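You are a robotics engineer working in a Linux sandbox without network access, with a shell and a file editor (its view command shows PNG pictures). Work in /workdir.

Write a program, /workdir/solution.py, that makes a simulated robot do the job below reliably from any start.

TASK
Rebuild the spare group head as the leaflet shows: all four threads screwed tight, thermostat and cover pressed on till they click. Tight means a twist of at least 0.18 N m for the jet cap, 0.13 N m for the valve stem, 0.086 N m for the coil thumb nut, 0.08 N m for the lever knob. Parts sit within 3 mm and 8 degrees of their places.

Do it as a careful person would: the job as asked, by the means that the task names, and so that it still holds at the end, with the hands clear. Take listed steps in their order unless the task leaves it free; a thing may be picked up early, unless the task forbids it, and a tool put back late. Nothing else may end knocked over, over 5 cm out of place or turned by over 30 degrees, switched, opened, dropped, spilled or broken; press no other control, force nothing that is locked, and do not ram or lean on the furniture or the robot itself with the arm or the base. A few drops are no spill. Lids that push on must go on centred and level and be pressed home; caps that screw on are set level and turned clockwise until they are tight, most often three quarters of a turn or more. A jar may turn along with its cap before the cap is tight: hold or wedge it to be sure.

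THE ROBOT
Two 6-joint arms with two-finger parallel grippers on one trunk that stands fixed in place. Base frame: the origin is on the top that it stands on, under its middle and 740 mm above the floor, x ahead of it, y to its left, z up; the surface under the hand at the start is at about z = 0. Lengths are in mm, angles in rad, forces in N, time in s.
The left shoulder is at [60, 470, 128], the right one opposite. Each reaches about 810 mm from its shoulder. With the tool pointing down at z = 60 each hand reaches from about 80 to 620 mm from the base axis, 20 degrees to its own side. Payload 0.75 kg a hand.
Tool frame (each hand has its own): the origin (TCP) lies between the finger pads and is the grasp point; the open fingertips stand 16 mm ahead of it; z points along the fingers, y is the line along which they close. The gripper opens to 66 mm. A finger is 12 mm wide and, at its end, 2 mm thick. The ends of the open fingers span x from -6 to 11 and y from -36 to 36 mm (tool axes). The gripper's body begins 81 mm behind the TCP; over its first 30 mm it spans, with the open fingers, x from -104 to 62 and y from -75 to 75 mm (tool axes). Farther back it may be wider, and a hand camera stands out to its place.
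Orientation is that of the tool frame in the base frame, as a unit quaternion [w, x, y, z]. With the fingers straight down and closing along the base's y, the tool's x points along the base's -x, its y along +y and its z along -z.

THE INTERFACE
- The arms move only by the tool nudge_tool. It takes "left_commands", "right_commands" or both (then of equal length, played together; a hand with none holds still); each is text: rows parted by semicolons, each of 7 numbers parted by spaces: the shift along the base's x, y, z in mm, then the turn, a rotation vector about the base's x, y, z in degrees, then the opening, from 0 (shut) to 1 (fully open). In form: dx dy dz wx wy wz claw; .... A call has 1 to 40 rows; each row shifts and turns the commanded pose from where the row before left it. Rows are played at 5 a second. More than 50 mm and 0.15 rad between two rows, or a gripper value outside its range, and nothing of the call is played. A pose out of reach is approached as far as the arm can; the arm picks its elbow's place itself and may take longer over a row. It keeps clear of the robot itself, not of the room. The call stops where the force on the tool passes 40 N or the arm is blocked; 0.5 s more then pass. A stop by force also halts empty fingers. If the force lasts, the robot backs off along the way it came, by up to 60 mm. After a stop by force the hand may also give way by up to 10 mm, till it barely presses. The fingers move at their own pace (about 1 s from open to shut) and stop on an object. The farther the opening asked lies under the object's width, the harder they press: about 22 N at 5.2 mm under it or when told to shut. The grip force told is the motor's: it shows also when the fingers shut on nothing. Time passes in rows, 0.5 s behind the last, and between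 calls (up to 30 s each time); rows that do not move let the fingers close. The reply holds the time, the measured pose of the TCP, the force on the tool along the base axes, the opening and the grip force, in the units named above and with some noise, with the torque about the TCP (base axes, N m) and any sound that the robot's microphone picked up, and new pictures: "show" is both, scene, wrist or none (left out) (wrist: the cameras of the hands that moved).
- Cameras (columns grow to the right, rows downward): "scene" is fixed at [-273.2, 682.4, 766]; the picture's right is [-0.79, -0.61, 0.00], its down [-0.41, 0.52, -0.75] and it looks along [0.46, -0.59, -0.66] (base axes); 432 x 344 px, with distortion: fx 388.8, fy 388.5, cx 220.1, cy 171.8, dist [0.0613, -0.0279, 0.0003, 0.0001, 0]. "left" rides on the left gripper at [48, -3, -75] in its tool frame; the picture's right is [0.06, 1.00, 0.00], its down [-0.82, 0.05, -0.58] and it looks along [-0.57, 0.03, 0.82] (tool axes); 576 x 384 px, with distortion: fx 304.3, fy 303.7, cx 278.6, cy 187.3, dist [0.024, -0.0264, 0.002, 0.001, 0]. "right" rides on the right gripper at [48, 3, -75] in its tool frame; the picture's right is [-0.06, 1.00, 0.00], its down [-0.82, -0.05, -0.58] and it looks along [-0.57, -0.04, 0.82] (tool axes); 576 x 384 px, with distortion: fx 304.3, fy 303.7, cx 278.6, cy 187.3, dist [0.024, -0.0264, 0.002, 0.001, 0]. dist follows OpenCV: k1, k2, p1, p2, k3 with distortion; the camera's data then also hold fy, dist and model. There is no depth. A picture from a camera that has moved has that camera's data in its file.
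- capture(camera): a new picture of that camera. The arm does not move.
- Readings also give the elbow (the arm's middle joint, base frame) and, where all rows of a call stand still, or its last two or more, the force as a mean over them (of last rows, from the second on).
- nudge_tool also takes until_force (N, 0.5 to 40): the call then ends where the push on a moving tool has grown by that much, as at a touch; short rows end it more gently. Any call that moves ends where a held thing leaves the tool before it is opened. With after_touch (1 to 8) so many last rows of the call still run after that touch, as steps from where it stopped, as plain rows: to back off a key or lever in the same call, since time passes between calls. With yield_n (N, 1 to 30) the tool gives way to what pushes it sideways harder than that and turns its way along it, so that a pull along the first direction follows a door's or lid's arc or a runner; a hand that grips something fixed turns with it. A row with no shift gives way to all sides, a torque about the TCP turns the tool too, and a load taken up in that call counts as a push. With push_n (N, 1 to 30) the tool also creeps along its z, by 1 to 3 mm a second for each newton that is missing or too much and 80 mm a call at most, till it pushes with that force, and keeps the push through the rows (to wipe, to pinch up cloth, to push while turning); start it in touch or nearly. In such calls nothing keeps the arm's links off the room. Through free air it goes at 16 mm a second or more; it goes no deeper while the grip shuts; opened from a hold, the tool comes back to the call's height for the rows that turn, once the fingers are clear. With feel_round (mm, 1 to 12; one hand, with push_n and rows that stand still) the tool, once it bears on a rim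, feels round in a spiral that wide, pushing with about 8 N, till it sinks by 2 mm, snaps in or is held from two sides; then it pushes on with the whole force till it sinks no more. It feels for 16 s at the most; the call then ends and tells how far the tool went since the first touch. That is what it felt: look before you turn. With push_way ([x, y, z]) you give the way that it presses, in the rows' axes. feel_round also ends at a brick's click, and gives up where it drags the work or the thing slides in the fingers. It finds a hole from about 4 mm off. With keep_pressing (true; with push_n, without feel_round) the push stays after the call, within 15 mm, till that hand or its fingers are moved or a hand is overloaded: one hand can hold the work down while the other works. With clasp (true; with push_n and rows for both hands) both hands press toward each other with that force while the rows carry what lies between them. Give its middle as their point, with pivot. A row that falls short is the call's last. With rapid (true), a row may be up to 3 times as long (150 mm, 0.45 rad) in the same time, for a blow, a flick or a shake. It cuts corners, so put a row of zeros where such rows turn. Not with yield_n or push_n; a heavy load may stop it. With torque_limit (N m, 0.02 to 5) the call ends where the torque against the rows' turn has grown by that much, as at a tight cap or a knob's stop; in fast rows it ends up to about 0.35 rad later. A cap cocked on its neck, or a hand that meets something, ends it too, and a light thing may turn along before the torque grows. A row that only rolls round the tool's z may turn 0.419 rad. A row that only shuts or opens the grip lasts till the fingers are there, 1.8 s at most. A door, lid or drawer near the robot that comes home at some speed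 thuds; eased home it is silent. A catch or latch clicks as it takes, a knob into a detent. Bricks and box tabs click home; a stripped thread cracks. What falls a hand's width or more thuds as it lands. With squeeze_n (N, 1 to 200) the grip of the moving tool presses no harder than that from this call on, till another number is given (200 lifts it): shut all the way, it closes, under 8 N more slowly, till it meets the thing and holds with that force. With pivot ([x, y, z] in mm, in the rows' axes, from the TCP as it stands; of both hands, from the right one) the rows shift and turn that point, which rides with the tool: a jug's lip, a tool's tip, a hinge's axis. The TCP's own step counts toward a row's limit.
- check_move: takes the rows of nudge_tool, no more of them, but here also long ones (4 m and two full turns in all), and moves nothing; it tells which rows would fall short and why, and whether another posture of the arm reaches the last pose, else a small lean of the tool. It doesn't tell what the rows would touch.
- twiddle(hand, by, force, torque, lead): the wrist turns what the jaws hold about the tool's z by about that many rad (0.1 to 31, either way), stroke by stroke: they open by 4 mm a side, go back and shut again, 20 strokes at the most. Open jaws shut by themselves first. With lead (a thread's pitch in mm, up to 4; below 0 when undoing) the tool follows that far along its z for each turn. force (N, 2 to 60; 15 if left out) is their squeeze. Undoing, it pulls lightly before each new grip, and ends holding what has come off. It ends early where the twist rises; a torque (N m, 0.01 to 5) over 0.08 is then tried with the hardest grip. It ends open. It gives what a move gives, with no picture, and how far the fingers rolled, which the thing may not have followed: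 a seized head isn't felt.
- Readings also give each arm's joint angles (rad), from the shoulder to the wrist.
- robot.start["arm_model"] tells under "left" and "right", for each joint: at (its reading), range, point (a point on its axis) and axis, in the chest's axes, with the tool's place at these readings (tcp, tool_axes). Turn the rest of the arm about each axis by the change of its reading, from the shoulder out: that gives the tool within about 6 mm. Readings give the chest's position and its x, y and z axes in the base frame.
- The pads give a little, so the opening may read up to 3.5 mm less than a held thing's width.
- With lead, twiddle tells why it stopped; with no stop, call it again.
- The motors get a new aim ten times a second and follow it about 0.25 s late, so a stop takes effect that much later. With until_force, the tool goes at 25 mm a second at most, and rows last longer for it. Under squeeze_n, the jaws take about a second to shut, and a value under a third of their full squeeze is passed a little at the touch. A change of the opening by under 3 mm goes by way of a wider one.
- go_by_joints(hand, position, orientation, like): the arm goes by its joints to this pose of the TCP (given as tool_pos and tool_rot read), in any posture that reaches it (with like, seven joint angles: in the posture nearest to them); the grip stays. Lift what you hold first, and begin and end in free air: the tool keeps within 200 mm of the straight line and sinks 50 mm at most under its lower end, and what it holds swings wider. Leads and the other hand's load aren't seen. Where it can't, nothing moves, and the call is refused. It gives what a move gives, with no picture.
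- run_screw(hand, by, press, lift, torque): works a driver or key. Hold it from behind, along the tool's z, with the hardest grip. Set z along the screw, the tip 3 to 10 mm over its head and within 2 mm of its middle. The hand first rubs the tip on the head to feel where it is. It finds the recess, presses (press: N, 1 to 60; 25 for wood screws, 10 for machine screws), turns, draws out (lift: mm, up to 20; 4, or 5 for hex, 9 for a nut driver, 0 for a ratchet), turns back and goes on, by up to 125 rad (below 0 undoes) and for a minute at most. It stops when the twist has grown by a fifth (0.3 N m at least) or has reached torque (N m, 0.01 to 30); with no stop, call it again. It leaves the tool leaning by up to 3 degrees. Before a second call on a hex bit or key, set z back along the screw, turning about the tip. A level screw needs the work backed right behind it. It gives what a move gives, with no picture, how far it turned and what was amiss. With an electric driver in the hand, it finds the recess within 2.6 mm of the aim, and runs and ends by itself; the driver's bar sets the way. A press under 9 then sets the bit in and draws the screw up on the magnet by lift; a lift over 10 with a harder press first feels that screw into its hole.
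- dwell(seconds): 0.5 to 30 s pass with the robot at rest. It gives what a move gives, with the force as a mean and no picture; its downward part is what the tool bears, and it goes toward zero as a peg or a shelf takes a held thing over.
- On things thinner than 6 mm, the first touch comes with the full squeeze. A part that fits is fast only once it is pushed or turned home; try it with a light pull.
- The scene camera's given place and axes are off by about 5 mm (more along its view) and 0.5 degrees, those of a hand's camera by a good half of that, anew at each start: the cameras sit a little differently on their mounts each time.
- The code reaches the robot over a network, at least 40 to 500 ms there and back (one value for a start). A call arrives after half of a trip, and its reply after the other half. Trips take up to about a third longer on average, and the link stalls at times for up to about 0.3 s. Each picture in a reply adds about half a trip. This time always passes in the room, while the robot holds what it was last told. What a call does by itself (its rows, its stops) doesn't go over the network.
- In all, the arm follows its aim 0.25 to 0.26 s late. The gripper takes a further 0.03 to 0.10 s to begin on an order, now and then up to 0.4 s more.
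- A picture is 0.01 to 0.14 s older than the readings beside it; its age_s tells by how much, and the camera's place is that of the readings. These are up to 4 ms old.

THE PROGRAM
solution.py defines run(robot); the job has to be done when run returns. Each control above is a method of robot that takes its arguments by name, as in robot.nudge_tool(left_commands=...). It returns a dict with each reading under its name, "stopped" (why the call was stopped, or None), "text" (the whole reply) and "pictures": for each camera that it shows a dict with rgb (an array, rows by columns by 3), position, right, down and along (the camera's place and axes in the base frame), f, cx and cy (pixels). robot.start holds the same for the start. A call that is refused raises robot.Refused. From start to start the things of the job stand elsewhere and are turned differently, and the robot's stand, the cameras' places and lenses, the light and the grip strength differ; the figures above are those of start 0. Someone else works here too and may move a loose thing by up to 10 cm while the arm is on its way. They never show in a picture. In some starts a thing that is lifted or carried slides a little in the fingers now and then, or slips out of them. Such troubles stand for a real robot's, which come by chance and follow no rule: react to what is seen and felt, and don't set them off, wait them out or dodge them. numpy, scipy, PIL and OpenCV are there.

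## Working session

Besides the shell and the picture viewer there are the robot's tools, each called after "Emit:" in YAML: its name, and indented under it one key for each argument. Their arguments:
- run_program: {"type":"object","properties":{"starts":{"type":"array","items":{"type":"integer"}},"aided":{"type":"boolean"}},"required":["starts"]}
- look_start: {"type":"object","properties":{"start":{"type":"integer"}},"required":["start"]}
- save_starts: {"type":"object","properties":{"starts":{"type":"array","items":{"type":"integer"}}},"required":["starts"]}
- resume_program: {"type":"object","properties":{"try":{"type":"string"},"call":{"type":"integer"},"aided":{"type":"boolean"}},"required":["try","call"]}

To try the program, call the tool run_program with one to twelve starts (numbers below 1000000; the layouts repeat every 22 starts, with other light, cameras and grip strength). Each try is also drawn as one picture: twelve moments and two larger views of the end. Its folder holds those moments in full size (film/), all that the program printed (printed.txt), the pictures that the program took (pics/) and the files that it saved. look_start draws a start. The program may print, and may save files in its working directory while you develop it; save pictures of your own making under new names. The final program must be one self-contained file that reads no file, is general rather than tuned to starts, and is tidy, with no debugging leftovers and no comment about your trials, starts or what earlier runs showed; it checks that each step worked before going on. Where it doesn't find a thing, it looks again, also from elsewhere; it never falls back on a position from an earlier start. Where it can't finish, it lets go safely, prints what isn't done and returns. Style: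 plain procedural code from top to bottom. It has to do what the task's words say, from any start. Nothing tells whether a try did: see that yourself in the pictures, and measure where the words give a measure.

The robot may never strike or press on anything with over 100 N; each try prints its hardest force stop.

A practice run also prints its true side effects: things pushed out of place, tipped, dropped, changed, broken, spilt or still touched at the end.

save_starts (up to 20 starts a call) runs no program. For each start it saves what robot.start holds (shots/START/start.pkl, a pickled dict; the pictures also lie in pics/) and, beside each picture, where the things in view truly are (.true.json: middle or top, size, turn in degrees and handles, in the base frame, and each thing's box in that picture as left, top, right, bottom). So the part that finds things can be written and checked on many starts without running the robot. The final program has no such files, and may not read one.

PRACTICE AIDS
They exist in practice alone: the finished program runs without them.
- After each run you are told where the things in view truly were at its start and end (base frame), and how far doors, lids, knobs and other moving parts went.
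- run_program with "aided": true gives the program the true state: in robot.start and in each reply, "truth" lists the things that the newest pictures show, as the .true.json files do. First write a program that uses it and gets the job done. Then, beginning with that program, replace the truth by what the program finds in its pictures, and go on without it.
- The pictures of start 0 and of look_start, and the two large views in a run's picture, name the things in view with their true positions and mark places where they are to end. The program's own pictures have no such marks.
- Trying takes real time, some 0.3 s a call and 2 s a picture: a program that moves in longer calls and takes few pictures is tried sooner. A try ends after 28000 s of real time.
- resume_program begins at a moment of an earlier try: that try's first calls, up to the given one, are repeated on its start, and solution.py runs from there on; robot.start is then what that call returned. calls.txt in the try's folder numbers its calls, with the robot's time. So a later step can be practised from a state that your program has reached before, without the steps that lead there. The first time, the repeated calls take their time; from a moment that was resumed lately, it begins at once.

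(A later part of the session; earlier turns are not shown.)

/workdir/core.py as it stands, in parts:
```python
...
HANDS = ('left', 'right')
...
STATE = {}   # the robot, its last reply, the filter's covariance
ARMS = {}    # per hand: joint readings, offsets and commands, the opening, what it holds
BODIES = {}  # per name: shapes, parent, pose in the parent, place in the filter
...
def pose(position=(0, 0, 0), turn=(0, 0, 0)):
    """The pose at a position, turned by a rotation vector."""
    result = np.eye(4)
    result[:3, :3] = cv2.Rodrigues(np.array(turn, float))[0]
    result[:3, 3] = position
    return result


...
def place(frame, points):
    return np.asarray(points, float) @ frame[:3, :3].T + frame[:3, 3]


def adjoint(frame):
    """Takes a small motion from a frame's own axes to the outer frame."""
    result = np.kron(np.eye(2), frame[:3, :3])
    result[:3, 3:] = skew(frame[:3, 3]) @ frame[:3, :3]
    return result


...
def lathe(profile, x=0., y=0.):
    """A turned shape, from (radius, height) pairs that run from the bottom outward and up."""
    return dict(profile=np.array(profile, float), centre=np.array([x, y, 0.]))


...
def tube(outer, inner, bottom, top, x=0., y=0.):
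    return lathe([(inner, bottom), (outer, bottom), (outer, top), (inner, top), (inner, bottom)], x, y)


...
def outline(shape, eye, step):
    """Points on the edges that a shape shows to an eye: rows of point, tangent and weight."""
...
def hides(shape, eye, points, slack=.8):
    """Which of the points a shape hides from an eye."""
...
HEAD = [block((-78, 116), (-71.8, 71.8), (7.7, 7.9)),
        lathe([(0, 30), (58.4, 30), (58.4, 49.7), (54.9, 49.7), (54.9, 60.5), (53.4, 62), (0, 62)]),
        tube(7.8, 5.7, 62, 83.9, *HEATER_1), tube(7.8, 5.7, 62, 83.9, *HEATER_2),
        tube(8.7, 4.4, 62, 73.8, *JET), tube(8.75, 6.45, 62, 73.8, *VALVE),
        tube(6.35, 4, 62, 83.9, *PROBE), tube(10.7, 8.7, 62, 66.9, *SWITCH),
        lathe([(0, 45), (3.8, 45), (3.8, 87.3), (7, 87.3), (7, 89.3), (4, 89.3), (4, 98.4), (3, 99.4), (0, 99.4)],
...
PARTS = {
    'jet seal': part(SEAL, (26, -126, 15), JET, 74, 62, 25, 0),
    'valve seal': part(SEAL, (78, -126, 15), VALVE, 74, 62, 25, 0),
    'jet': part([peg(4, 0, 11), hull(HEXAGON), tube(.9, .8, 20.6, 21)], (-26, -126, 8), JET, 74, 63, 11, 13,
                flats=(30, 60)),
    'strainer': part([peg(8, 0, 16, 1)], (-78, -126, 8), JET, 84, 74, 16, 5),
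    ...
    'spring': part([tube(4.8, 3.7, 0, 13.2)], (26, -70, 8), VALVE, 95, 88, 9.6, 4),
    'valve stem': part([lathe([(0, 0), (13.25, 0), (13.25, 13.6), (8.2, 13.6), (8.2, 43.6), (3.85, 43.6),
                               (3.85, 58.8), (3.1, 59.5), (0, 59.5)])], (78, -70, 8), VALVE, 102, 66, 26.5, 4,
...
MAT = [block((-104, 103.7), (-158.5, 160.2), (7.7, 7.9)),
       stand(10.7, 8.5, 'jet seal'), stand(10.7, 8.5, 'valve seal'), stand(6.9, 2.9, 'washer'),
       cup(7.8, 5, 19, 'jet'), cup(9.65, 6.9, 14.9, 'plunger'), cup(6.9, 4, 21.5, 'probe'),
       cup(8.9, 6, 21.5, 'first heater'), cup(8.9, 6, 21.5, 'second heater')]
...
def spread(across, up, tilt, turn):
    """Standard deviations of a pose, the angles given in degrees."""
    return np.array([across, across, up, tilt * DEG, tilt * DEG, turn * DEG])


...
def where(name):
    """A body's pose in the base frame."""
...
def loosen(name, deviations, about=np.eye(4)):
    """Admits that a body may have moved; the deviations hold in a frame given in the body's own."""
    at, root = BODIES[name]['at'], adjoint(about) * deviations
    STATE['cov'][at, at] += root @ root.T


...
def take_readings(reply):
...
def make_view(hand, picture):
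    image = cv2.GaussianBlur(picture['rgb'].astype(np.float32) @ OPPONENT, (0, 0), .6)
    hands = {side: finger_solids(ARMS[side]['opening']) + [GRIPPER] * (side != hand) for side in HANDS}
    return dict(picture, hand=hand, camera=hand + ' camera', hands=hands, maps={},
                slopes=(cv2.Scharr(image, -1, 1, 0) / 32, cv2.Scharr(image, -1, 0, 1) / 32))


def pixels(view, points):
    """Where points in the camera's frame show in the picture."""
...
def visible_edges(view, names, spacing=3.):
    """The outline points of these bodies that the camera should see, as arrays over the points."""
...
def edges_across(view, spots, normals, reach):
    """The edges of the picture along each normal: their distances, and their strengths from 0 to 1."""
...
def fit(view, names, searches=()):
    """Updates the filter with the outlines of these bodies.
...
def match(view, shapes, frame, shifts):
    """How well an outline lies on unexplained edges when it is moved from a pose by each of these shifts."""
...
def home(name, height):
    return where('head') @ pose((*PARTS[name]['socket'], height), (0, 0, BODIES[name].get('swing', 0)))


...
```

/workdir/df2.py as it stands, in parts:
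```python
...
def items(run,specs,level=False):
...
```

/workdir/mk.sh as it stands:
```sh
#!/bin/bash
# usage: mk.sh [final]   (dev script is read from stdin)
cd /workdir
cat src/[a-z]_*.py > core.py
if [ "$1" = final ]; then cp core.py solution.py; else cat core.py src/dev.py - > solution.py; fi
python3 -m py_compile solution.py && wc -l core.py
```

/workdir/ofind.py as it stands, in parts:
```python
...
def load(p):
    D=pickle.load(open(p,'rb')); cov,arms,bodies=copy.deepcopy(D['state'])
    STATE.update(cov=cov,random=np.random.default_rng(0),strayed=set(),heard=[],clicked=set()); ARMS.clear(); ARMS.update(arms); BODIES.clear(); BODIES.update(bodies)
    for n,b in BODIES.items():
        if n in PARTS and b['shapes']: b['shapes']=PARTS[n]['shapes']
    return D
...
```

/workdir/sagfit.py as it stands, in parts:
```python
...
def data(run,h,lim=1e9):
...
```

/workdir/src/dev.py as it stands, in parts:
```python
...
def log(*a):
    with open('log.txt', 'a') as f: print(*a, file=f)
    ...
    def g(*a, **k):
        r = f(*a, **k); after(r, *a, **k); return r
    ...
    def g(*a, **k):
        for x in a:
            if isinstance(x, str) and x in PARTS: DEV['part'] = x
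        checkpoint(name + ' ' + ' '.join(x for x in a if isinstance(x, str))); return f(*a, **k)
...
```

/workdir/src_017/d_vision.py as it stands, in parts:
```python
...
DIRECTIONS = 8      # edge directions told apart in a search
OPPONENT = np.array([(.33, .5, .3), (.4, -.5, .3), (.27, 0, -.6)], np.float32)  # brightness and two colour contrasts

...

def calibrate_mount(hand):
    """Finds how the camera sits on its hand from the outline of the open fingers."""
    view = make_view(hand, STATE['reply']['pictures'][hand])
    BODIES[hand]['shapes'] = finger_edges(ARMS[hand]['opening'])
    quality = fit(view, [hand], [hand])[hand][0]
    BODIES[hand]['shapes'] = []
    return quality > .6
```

```bash
cd /workdir; grep -E "^==|^##|SR |grasp" runs/022_start8/log.txt | tail -8 | sed -E 's/ +/ /g; s/\[ /[/g' | cut -c1-150; ls runs/022_start8/film runs/022_start8/look*.pkl | tail -18 | tr '\n' ' '; python3 - <<'E'
import pickle,glob,cv2,numpy as np
fs=sorted(glob.glob('runs/022_start8/look*.pkl'))
out=[]
for f in fs[-6:]:
    D=pickle.load(open(f,'rb'))
    if out and (D['view']['rgb']==last).all(): continue
    last=D['view']['rgb']; out.append(last[...,::-1])
print(len(out)); cv2.imwrite('v/a.png',np.hstack(out[:2]))
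E
```

```text
 SR left jet cap [43.08 33.93 12.76] 156.6 0 -> 0.53 at [30.38 26.57 13.53] tilt 92 axis [0.87 0.5 -0.03] t810 cpu 367 [('jet cap', [49.0, 33.0, 14.0]
== bring jet cap call 190 t 810
 grasp none left 53
 grasp none left 36
 grasp none right 0
 grasp none right 36
## Unfinished: the jet cap is out of reach call 191 t822
== let_go jet cap call 191 t 822
runs/022_start8/look150.pkl runs/022_start8/look151.pkl runs/022_start8/look152.pkl runs/022_start8/look153.pkl  runs/022_start8/film: 00_0s.png 01_27s.png 02_67s.png 03_92s.png 04_119s.png 05_153s.png 06_231s.png 07_296s.png 08_384s.png 09_503s.png 10_719s.png 11_828s.png 3
```

View /workdir/v/a.png

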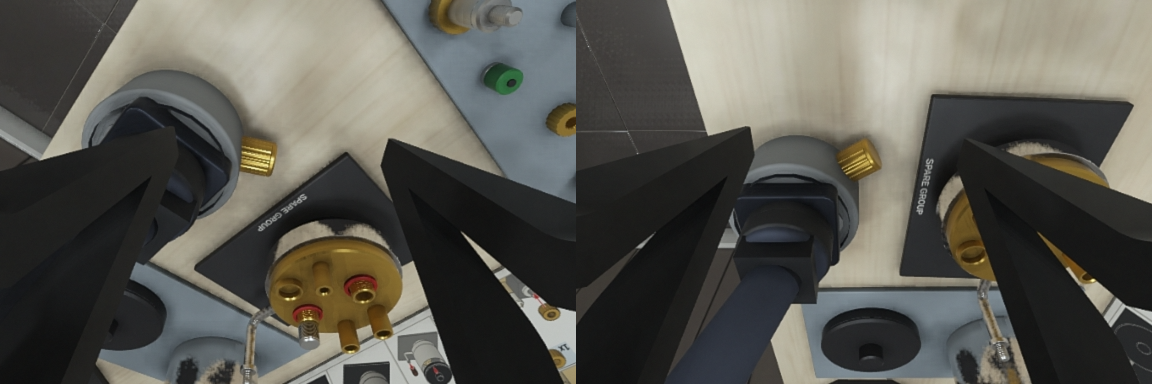

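```bash
cd /workdir
cp -r src src_022
cat >> src/d_vision.py <<'E'


def found_edges(view, names):
    seen = visible_edges(view, names)
    seen['found'] = seen['weight']
    if len(seen['weight']):
        distance, strength = edges_across(view, seen['spots'], seen['normals'], 3)
        seen['found'] = (strength * np.exp(-.5 * distance ** 2)).max(1)
    return seen


def evidence(view, name):
    """What speaks for a part being where it is believed to be, as three rows over edge points: weight, how well
    found, direction. Edges that other things share count for nothing; edges that it should hide count against it."""
    own, shapes, to_part = found_edges(view, [name]), BODIES[name]['shapes'], inv(where(name))
    BODIES[name]['shapes'] = []
    rest = found_edges(view, [other for other, body in BODIES.items() if body['shapes']])
    BODIES[name]['shapes'] = shapes
    apart = own['spots'][:, None] - rest['spots']
    shared = ((norm(apart, axis=2) < 2.5) & (abs((apart * rest['normals']).sum(2)) < 1.2)
              & (abs(own['normals'] @ rest['normals'].T) > .92))
    eye, points = place(to_part, where(view['camera'])[:3, 3]), place(to_part, rest['points'])
    hidden = np.any([hides(shape, eye, points) for shape in shapes], axis=0) & ~shared.any(0)
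    return own, ~shared.any(1), rest, hidden
E
./mk.sh final >/dev/null
cat > olook.py <<'E'
# offline harness on look pickles: every body is a root with a fixed pose
import pickle,glob,re,sys,numpy as np,core
from core import *
np.set_printoptions(suppress=True,precision=2,linewidth=200)
def _where(n): return np.eye(4) if n is None else BODIES[n]['pose']
def _dep(n):
    r=np.zeros((6,len(STATE['cov'])))
    if n is not None and BODIES[n]['at'] is not None: r[:,BODIES[n]['at']]=adjoint(_where(n))
    return r
def _correct(ch):
    for b in BODIES.values():
        if b['at'] is not None: b['pose']=b['pose']@pose(*ch[b['at']].reshape(2,3))
core.where=_where; core.dependence=_dep; core.correct=_correct; where=_where
def load(f):
    D=pickle.load(open(f,'rb')); BODIES.clear(); ARMS.clear(); STATE.update(cov=np.zeros((6,6)),random=np.random.default_rng(0))
    for n,p in D['poses'].items(): BODIES[n]=dict(pose=p,parent=D['parents'][n],at=None,shapes=PARTS[n]['shapes'] if n in PARTS else dict(head=HEAD,mat=MAT).get(n,[]))
    h=D['view']['hand']
    for s in HANDS: ARMS[s]=dict(opening=D['opening'] if s==h else 66,offsets=0)
    return D,make_view(h,D['view'])
def free(n,frame,dev,axes=None):
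    for b in BODIES.values(): b['at']=None
    BODIES[n].update(at=slice(0,6),pose=frame); STATE['cov']=np.eye(6)*1e-8
    loosen(n,dev,np.eye(4) if axes is None else inv(frame)@axes)
def looks(run):
    for d in sorted(glob.glob('runs/%s_start*'%run)):
        step=None
        for l in open(d+'/log.txt'):
            m=re.match(r'== (\w+) (?:left |right )?([a-z ]+?)  call',l)
            if m: step=m.groups(); k=0
            m=re.match(r' LOOK (\d+)',l)
            if m and step: yield d,step,k,d+'/look%03d.pkl'%int(m.group(1)); k+=1
E
cat > t1.py <<'E'
from olook import *
import collections
def ev(view,n):
    own,u,rest,h=evidence(view,n); w=own['weight']
    return (w@own['found']/(w.sum()+1e-9), w.sum(), (w*u)@(own['found']-.3), (rest['weight']*h)@(rest['found']-.3))
names=list(PARTS); P=collections.defaultdict(list); N=collections.defaultdict(list)
for d,step,k,f in looks('022'):
    if step[0]!='release' or k or d[-2:] in('t5','t8'): continue
    D,view=load(f); n=step[1]; P[n].append(ev(view,n))
    for m in names[names.index(n)+1:][:1]+(['plunger'] if n=='valve seal' else [])+(['coil'] if n=='valve stem' else []):
        s=PARTS[m]; free(m,home(m,s.get('start',s['seat'])),spread(.4,1,.7,3)); fit(view,[m],[m]); N[m].append(ev(view,m)); BODIES[m]['pose']=D['poses'][m]
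for n in names:
    p=np.array(P[n]); q=np.array(N[n]).reshape(-1,4); g=lambda a:np.sort(a[:,2]-a[:,3]).round().astype(int)
    print('%-13s'%n,'amount %3d'%np.median(p[:,1]),'pos q',np.sort(p[:,0])[[0,1,-1]],g(p)[[0,1,2,-1]],'| neg',*((np.sort(q[:,0])[[0,-1]],g(q)[[0,-2,-1]]) if len(q) else ()))
E
OPENBLAS_NUM_THREADS=1 python3 t1.py
```

```text
jet seal      amount 115 pos q [0.56 0.57 0.73] [22 23 23 44] | neg
valve seal    amount 111 pos q [0.58 0.58 0.74] [24 25 27 43] | neg [0.   0.73] [-3  3  5]
jet           amount  72 pos q [0.41 0.42 0.54] [ 7  7 12 18] | neg [0. 0.] [0 0 0]
strainer      amount  80 pos q [0.52 0.54 0.74] [-33  25  29  47] | neg [0.19 0.35] [-28 -21 -16]
jet cap       amount 119 pos q [0.62 0.66 0.86] [ 73  74  74 102] | neg [0.2  0.39] [-77 -56 -49]
plunger       amount  71 pos q [0.42 0.48 0.61] [14 18 19 29] | neg [0.   0.57] [-18   0   0]
spring        amount  64 pos q [0.46 0.5  0.68] [ 8 10 15 27] | neg [0.15 0.32] [-11  -7  -6]
valve stem    amount 154 pos q [0.59 0.6  0.72] [71 74 78 95] | neg [0.15 0.26] [-101  -75  -68]
first heater  amount  56 pos q [0.86 0.88 0.92] [35 35 36 42] | neg [0.17 0.41] [-15  -8  -7]
second heater amount  55 pos q [0.8  0.82 0.95] [28 29 32 41] | neg [0.29 0.53] [-10   1   2]
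thermostat    amount  69 pos q [0.51 0.52 0.62] [16 21 22 31] | neg [0.14 0.28] [-14  -3  -2]
probe         amount  55 pos q [0.82 0.85 0.91] [23 23 23 27] | neg [0.29 0.6 ] [-16  -1  -1]
coil          amount 160 pos q [0.68 0.71 0.83] [ 78  94  97 107] | neg [0.08 0.2 ] [-79 -52 -52]
washer        amount  95 pos q [0.56 0.57 0.68] [27 27 28 39] | neg [0.15 0.4 ] [-17  -9  -2]
thumb nut     amount 103 pos q [0.47 0.49 0.54] [39 39 39 47] | neg [0.12 0.3 ] [-76 -48 -28]
jacket        amount 141 pos q [0.48 0.52 0.67] [31 40 42 59] | neg [0.12 0.25] [-163 -110 -108]
lever knob    amount 108 pos q [0.59 0.7  0.87] [32 36 63 72] | neg [0. 0.] [0 0 0]
cover         amount 210 pos q [0.6  0.61 0.69] [224 248 250 316] | neg [0.   0.61] [-219    0    0]
```

```bash
cd /workdir
cat > t2.py <<'E'
import pickle,glob,cv2,numpy as np,ofind,core
from core import *
tiles=[]
def crop(rgb,u,v,r=45,s=3):
    im=cv2.copyMakeBorder(rgb[...,::-1],r,r,r,r,0); u=int(np.clip(u,0,575)); v=int(np.clip(v,0,383)); return cv2.resize(im[v:v+2*r,u:u+2*r],None,fx=s*45/r,fy=s*45/r,interpolation=cv2.INTER_CUBIC)
for p in glob.glob('runs/021_start24/drop_*cap*.pkl')+glob.glob('runs/021_start27/drop_*coil*.pkl'):
    D=ofind.load(p)
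    for r in D['near']:
        take_readings(r); v=make_view(D['hand'],r['pictures'][D['hand']]); u=pixels(v,place(inv(where(v['camera'])),np.array(D['truth']['centre'],float))); tiles.append(crop(v['rgb'],*u,60))
import olook
L=[f for d,step,k,f in olook.looks('022') if d.endswith('14') and step==('find','lever knob')]
P=pickle.load(open([f for d,step,k,f in olook.looks('022') if d.endswith('14') and step==('pick','lever knob')][1],'rb'))['poses']['lever knob']
for f in L[7:12:2]:
    D,v=olook.load(f); u=pixels(v,place(inv(D['poses']['left camera'])@P,(0,0,19))); tiles.append(crop(v['rgb'],*u,60))
while len(tiles)%5: tiles.append(0*tiles[0])
cv2.imwrite('v/a.png',np.vstack([np.hstack(tiles[i:i+5]) for i in range(0,len(tiles),5)]))
E
OPENBLAS_NUM_THREADS=1 python3 t2.py
```

```text
(no output)
```

View /workdir/v/a.png

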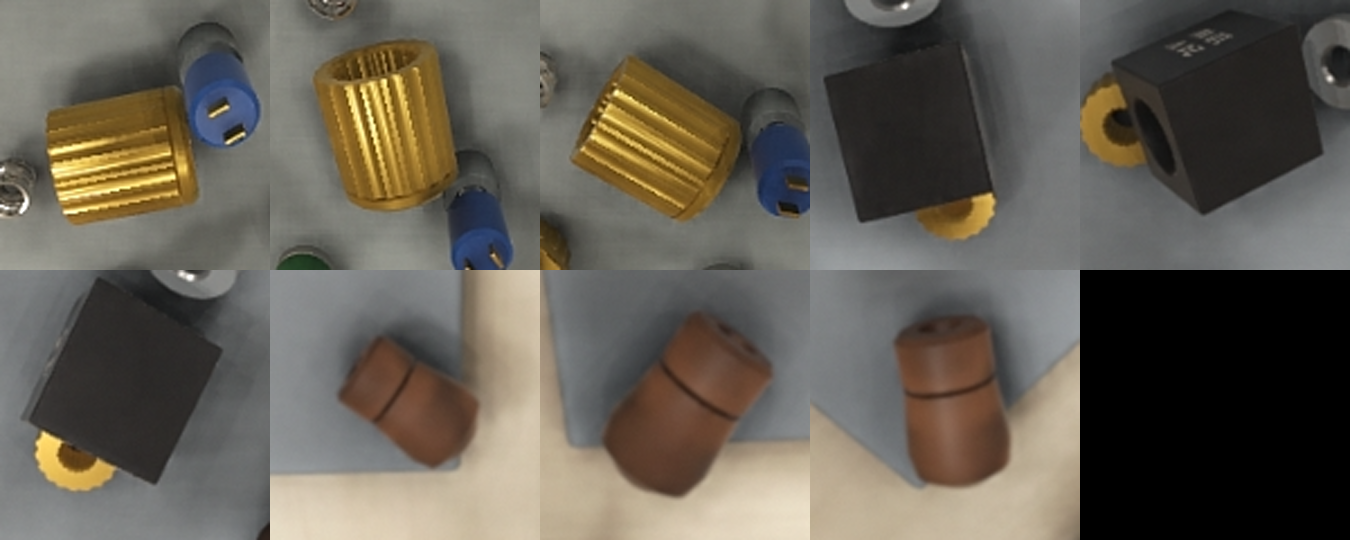

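```bash
cd /workdir
python3 - <<'E'
p='src/d_vision.py'; s=open(p).read()
s=s[:s.index("\n\ndef found_edges")]
s=s.replace("OPPONENT = np","CHANCE = .3         # an edge found this well speaks neither for nor against a thing\nOPPONENT = np")
s=s.replace('''def calibrate_mount(hand):''','''def checked_edges(view, names):
    """The visible edges of these bodies, each point with its weight times how much better than chance it shows."""
    seen = visible_edges(view, names)
    seen['gain'] = seen['weight']
    if len(seen['weight']):
        distance, strength = edges_across(view, seen['spots'], seen['normals'], 3)
        seen['gain'] = seen['weight'] * ((strength * np.exp(-.5 * distance ** 2)).max(1) - CHANCE)
    return seen


def by_direction(normals):
    """Shares of each edge point in four directions, so that a lone straight edge cannot pass for an outline."""
    return (normals @ np.array([(1, .707, 0, -.707), (0, .707, 1, .707)])) ** 2


def showing(view, name):
    """How well a part shows where it is believed to be, above chance, and how many points of it are in view.
    Edges that it shares with other things count for nothing; edges that it should hide count against it."""
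    own, shapes, to_part = checked_edges(view, [name]), BODIES[name]['shapes'], inv(where(name))
    BODIES[name]['shapes'] = []
    rest = checked_edges(view, [other for other, body in BODIES.items() if body['shapes']])
    BODIES[name]['shapes'] = shapes
    apart = own['spots'][:, None] - rest['spots']
    shared = ((norm(apart, axis=2) < 2.5) & (abs((apart * rest['normals']).sum(2)) < 1.2)
              & (abs(own['normals'] @ rest['normals'].T) > .92))
    eye, points = place(to_part, where(view['camera'])[:3, 3]), place(to_part, rest['points'])
    hidden = np.any([hides(shape, eye, points) for shape in shapes], axis=0) & ~shared.any(0)
    shares, amount = by_direction(own['normals']), own['weight'].sum()
    weakest = min((own['gain'] * ~shared.any(1)) @ shares / (own['weight'] @ shares + 2))
    return weakest - max(0, rest['gain'] @ hidden) / (amount + 4), amount


def calibrate_mount(hand):''')
open(p,'w').write(s.rstrip()+'\n')
E
./mk.sh final >/dev/null
cat > t1.py <<'E'
from olook import *
import collections
names=list(PARTS); R=collections.defaultdict(lambda:collections.defaultdict(list))
for d,step,k,f in looks('022'):
    if d[-2:] in('t5','t8') or step[0] not in('release','pick','insert') or k>(step[0]=='insert'): continue
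    D,view=load(f); n=step[1]; R[n][step[0]].append(showing(view,n)[0])
    if step[0]!='release': continue
    for m in names[names.index(n)+1:][:1]+(['plunger'] if n=='valve seal' else [])+(['coil'] if n=='valve stem' else []):
        s=PARTS[m]; free(m,home(m,s.get('start',s['seat'])),spread(.4,1,.7,3)); fit(view,[m],[m]); R[m]['neg'].append(showing(view,m)[0]); BODIES[m]['pose']=D['poses'][m]
for n in names:
    g=lambda k,i:(100*np.sort(R[n][k]+[9]*3*(not R[n][k]))[i]).round().astype(int)
    print('%-13s'%n,'pick',g('pick',[0,1,2,-1]),'held',g('insert',[0,1,2,5,-1]),'seated',g('release',[0,1,2,-1]),'absent',g('neg',[-2,-1]))
E
OPENBLAS_NUM_THREADS=1 python3 t1.py
```

```text
jet seal      pick [29 30 31 39] held [18 22 23 24 34] seated [14 15 15 31] absent [900 900]
valve seal    pick [26 29 29 38] held [12 15 17 21 33] seated [16 17 19 34] absent [ 1 14]
jet           pick [18 23 27 35] held [ 3  7  7 10 18] seated [ 5  7  9 19] absent [0 0]
strainer      pick [16 17 22 37] held [-37  -8  -6   0  18] seated [-67   6  12  28] absent [-27 -18]
jet cap       pick [-29  26  36  46] held [10 13 14 16 38] seated [12 13 22 46] absent [-43 -40]
plunger       pick [-6  7  8 28] held [-21 -13 -12  -7  11] seated [ 8 12 13 27] absent [0 0]
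spring        pick [ 2  3  4 20] held [ 4  5  5  8 17] seated [ 2 10 11 32] absent [-12 -12]
valve stem    pick [12 18 19 33] held [19 19 22 24 34] seated [ 9 11 12 24] absent [-43 -38]
first heater  pick [23 29 37 49] held [19 25 26 31 43] seated [44 46 48 55] absent [-25 -25]
second heater pick [20 23 27 36] held [23 23 29 31 42] seated [36 36 39 57] absent [-10  -6]
thermostat    pick [-28  12  13  23] held [-8  4  4  7 18] seated [12 14 15 27] absent [-22 -22]
probe         pick [17 17 23 38] held [13 13 15 17 27] seated [18 19 20 33] absent [-7 -6]
coil          pick [30 32 34 48] held [19 20 23 26 41] seated [20 24 26 43] absent [-38 -37]
washer        pick [16 17 18 41] held [14 14 15 22 36] seated [23 23 24 32] absent [-13  -9]
thumb nut     pick [17 17 20 36] held [ 1  5  9 12 26] seated [10 11 11 21] absent [-42 -27]
jacket        pick [-26   5   9  20] held [-1  0 11 18 34] seated [13 13 16 25] absent [-48 -40]
lever knob    pick [28 29 30 51] held [ 9  9 10 20 30] seated [25 37 41 51] absent [0 0]
cover         pick [-29   4  17  39] held [ 6  8  8 12 22] seated [25 28 30 37] absent [0 0]
```

```bash
cd /workdir; cat > t3.py <<'E'
from olook import *
tiles=[]
def tile(view,n,r=42,s=5,dots=True):
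    own=checked_edges(view,[n]); u,v=(own['spots'].min(0)+own['spots'].max(0))/2; u,v=int(u),int(v)
    im=cv2.copyMakeBorder(view['rgb'][...,::-1],r,r,r,r,0); im=cv2.resize(im[v:v+2*r,u:u+2*r],None,fx=s,fy=s,interpolation=cv2.INTER_CUBIC)
    for p,g in zip(own['spots'],own['gain']):
        if dots: cv2.circle(im,tuple(((p-(u-r,v-r)+.5)*s).astype(int)),1,(0,255,0) if g>0 else (255,0,255),-1)
    return im
if __name__=='__main__':
  for run,kind,n in [('18','insert','plunger'),('13','insert','plunger'),('13','pick','plunger'),('13','pick','spring'),('13','insert','strainer'),('13','insert','jet'),('13','pick','thermostat'),('13','pick','strainer')]:
    f=[f for d,step,k,f in looks('022') if d.endswith(run) and step==(kind,n)][-1 if kind=='insert' else 0]
    D,view=load(f); tiles.append(tile(view,n,42,4))
  cv2.imwrite('v/a.png',np.vstack([np.hstack(tiles[i:i+4]) for i in range(0,len(tiles),4)]))
E
OPENBLAS_NUM_THREADS=1 python3 t3.py
```

```text
(no output)
```

View /workdir/v/a.png

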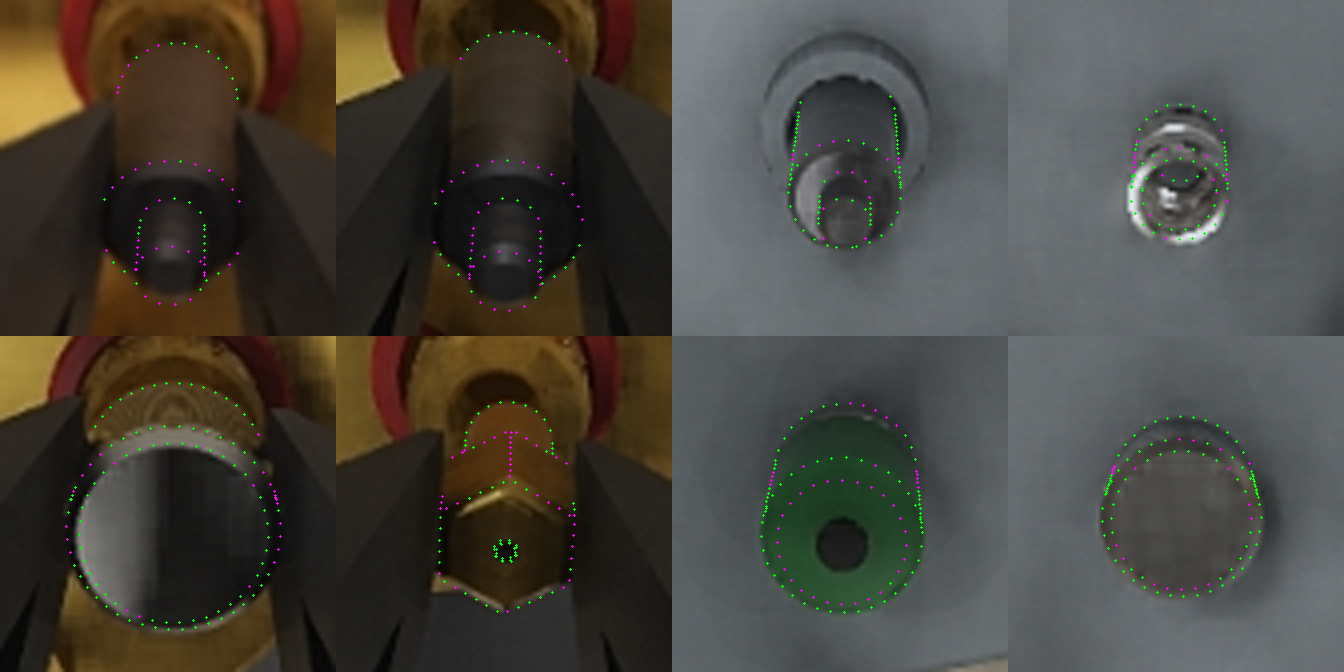

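```bash
cd /workdir; cat > dim2.py <<'E'
from olook import *
M={'plunger':(lambda R,r,h,p,q,H:[lathe([(0,0),(R,0),(R,h-2),(r,h),(p,h),(p,H-1.2),(q,H),(0,H)])],[5.75,5.2,25,2.35,2.05,32.5]),
 'thermostat':(lambda R,r,h,b,H:[lathe([(0,0),(R,0),(R,h-3),(r,h),(b,h),(b,H),(0,H)])],[7.85,7.3,19.5,2.3,21]),
 'strainer':(lambda R,r,h,H:[lathe([(0,0),(R,0),(R,h),(r,H),(0,H)])],[7.9,7.3,15,16]),
 'spring':(lambda R,r,H:[tube(R,r,0,H)],[4.8,3.7,13.2])}
for n in sys.argv[1:]:
    make,x=M[n]; x=np.array(x,float); data=[]
    for d,step,k,f in looks('022'):
        if d[-2:] in('t5','t8','12','18') or step[1]!=n or step[0] not in('release','pick','insert') or k: continue
        D,view=load(f); data.append((step[0],view,{a:dict(b) for a,b in BODIES.items()},dict(ARMS)))
    def score(shapes):
        out=[]
        for kind,view,B,A in data:
            BODIES.clear(); BODIES.update({a:dict(b) for a,b in B.items() if a in(n,'head','mat','left','right','left camera') or kind!='pick' and b['parent']=='head'}); BODIES[n]['shapes']=shapes
            free(n,B[n]['pose'],spread(.3,.3,.5,0)); fit(view,[n]); out.append(showing(view,n)[0])
        return np.array(out)
    kinds=np.array([a[0] for a in data]); rep=lambda s:[(k,s[kinds==k].mean().round(2),s[kinds==k].min().round(2)) for k in('pick','insert','release')]
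    print(n,'old',*rep(score(PARTS[n]['shapes']))); best=score(make(*x)).mean()
    for step in(.3,.15):
        for i in range(len(x)):
            for sg in(1,-1):
                k=0
                while k<4:
                    y=x.copy(); y[i]+=sg*step*(2 if x[i]>12 else 1); s=score(make(*y)).mean()
                    if s<=best+.001: break
                    x,best=y,s; k+=1
                if k: break
    print(n,x,*rep(score(make(*x))),flush=True)
E
export OPENBLAS_NUM_THREADS=1; (timeout 550 python3 dim2.py plunger spring > /tmp/d1.txt 2>&1 &  timeout 550 python3 dim2.py thermostat strainer > /tmp/d2.txt 2>&1; wait); cat /tmp/d1.txt /tmp/d2.txt | sed 's/np.float64//g'
```

```text
plunger old ('pick', (0.23), (0.14)) ('insert', (0.04), (-0.06)) ('release', (0.17), (0.12))
plunger [ 5.9   5.2  25.9   2.8   1.75 32.5 ] ('pick', (0.26), (0.19)) ('insert', (0.1), (0.02)) ('release', (0.2), (0.13))
spring old ('pick', (0.15), (0.02)) ('insert', (0.11), (0.03)) ('release', (0.18), (0.03))
spring [ 4.95  4.   12.6 ] ('pick', (0.18), (0.02)) ('insert', (0.18), (0.07)) ('release', (0.18), (0.07))
thermostat old ('pick', (0.16), (-0.28)) ('insert', (0.08), (0.04)) ('release', (0.2), (0.14))
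thermostat [ 8.15  7.   20.1   2.6  20.4 ] ('pick', (0.25), (-0.28)) ('insert', (0.19), (0.15)) ('release', (0.24), (0.12))
strainer old ('pick', (0.29), (0.17)) ('insert', (0.1), (-0.08)) ('release', (0.2), (0.11))
strainer [ 8.2  7.3 15.  16. ] ('pick', (0.3), (0.21)) ('insert', (0.15), (-0.06)) ('release', (0.21), (0.15))
```

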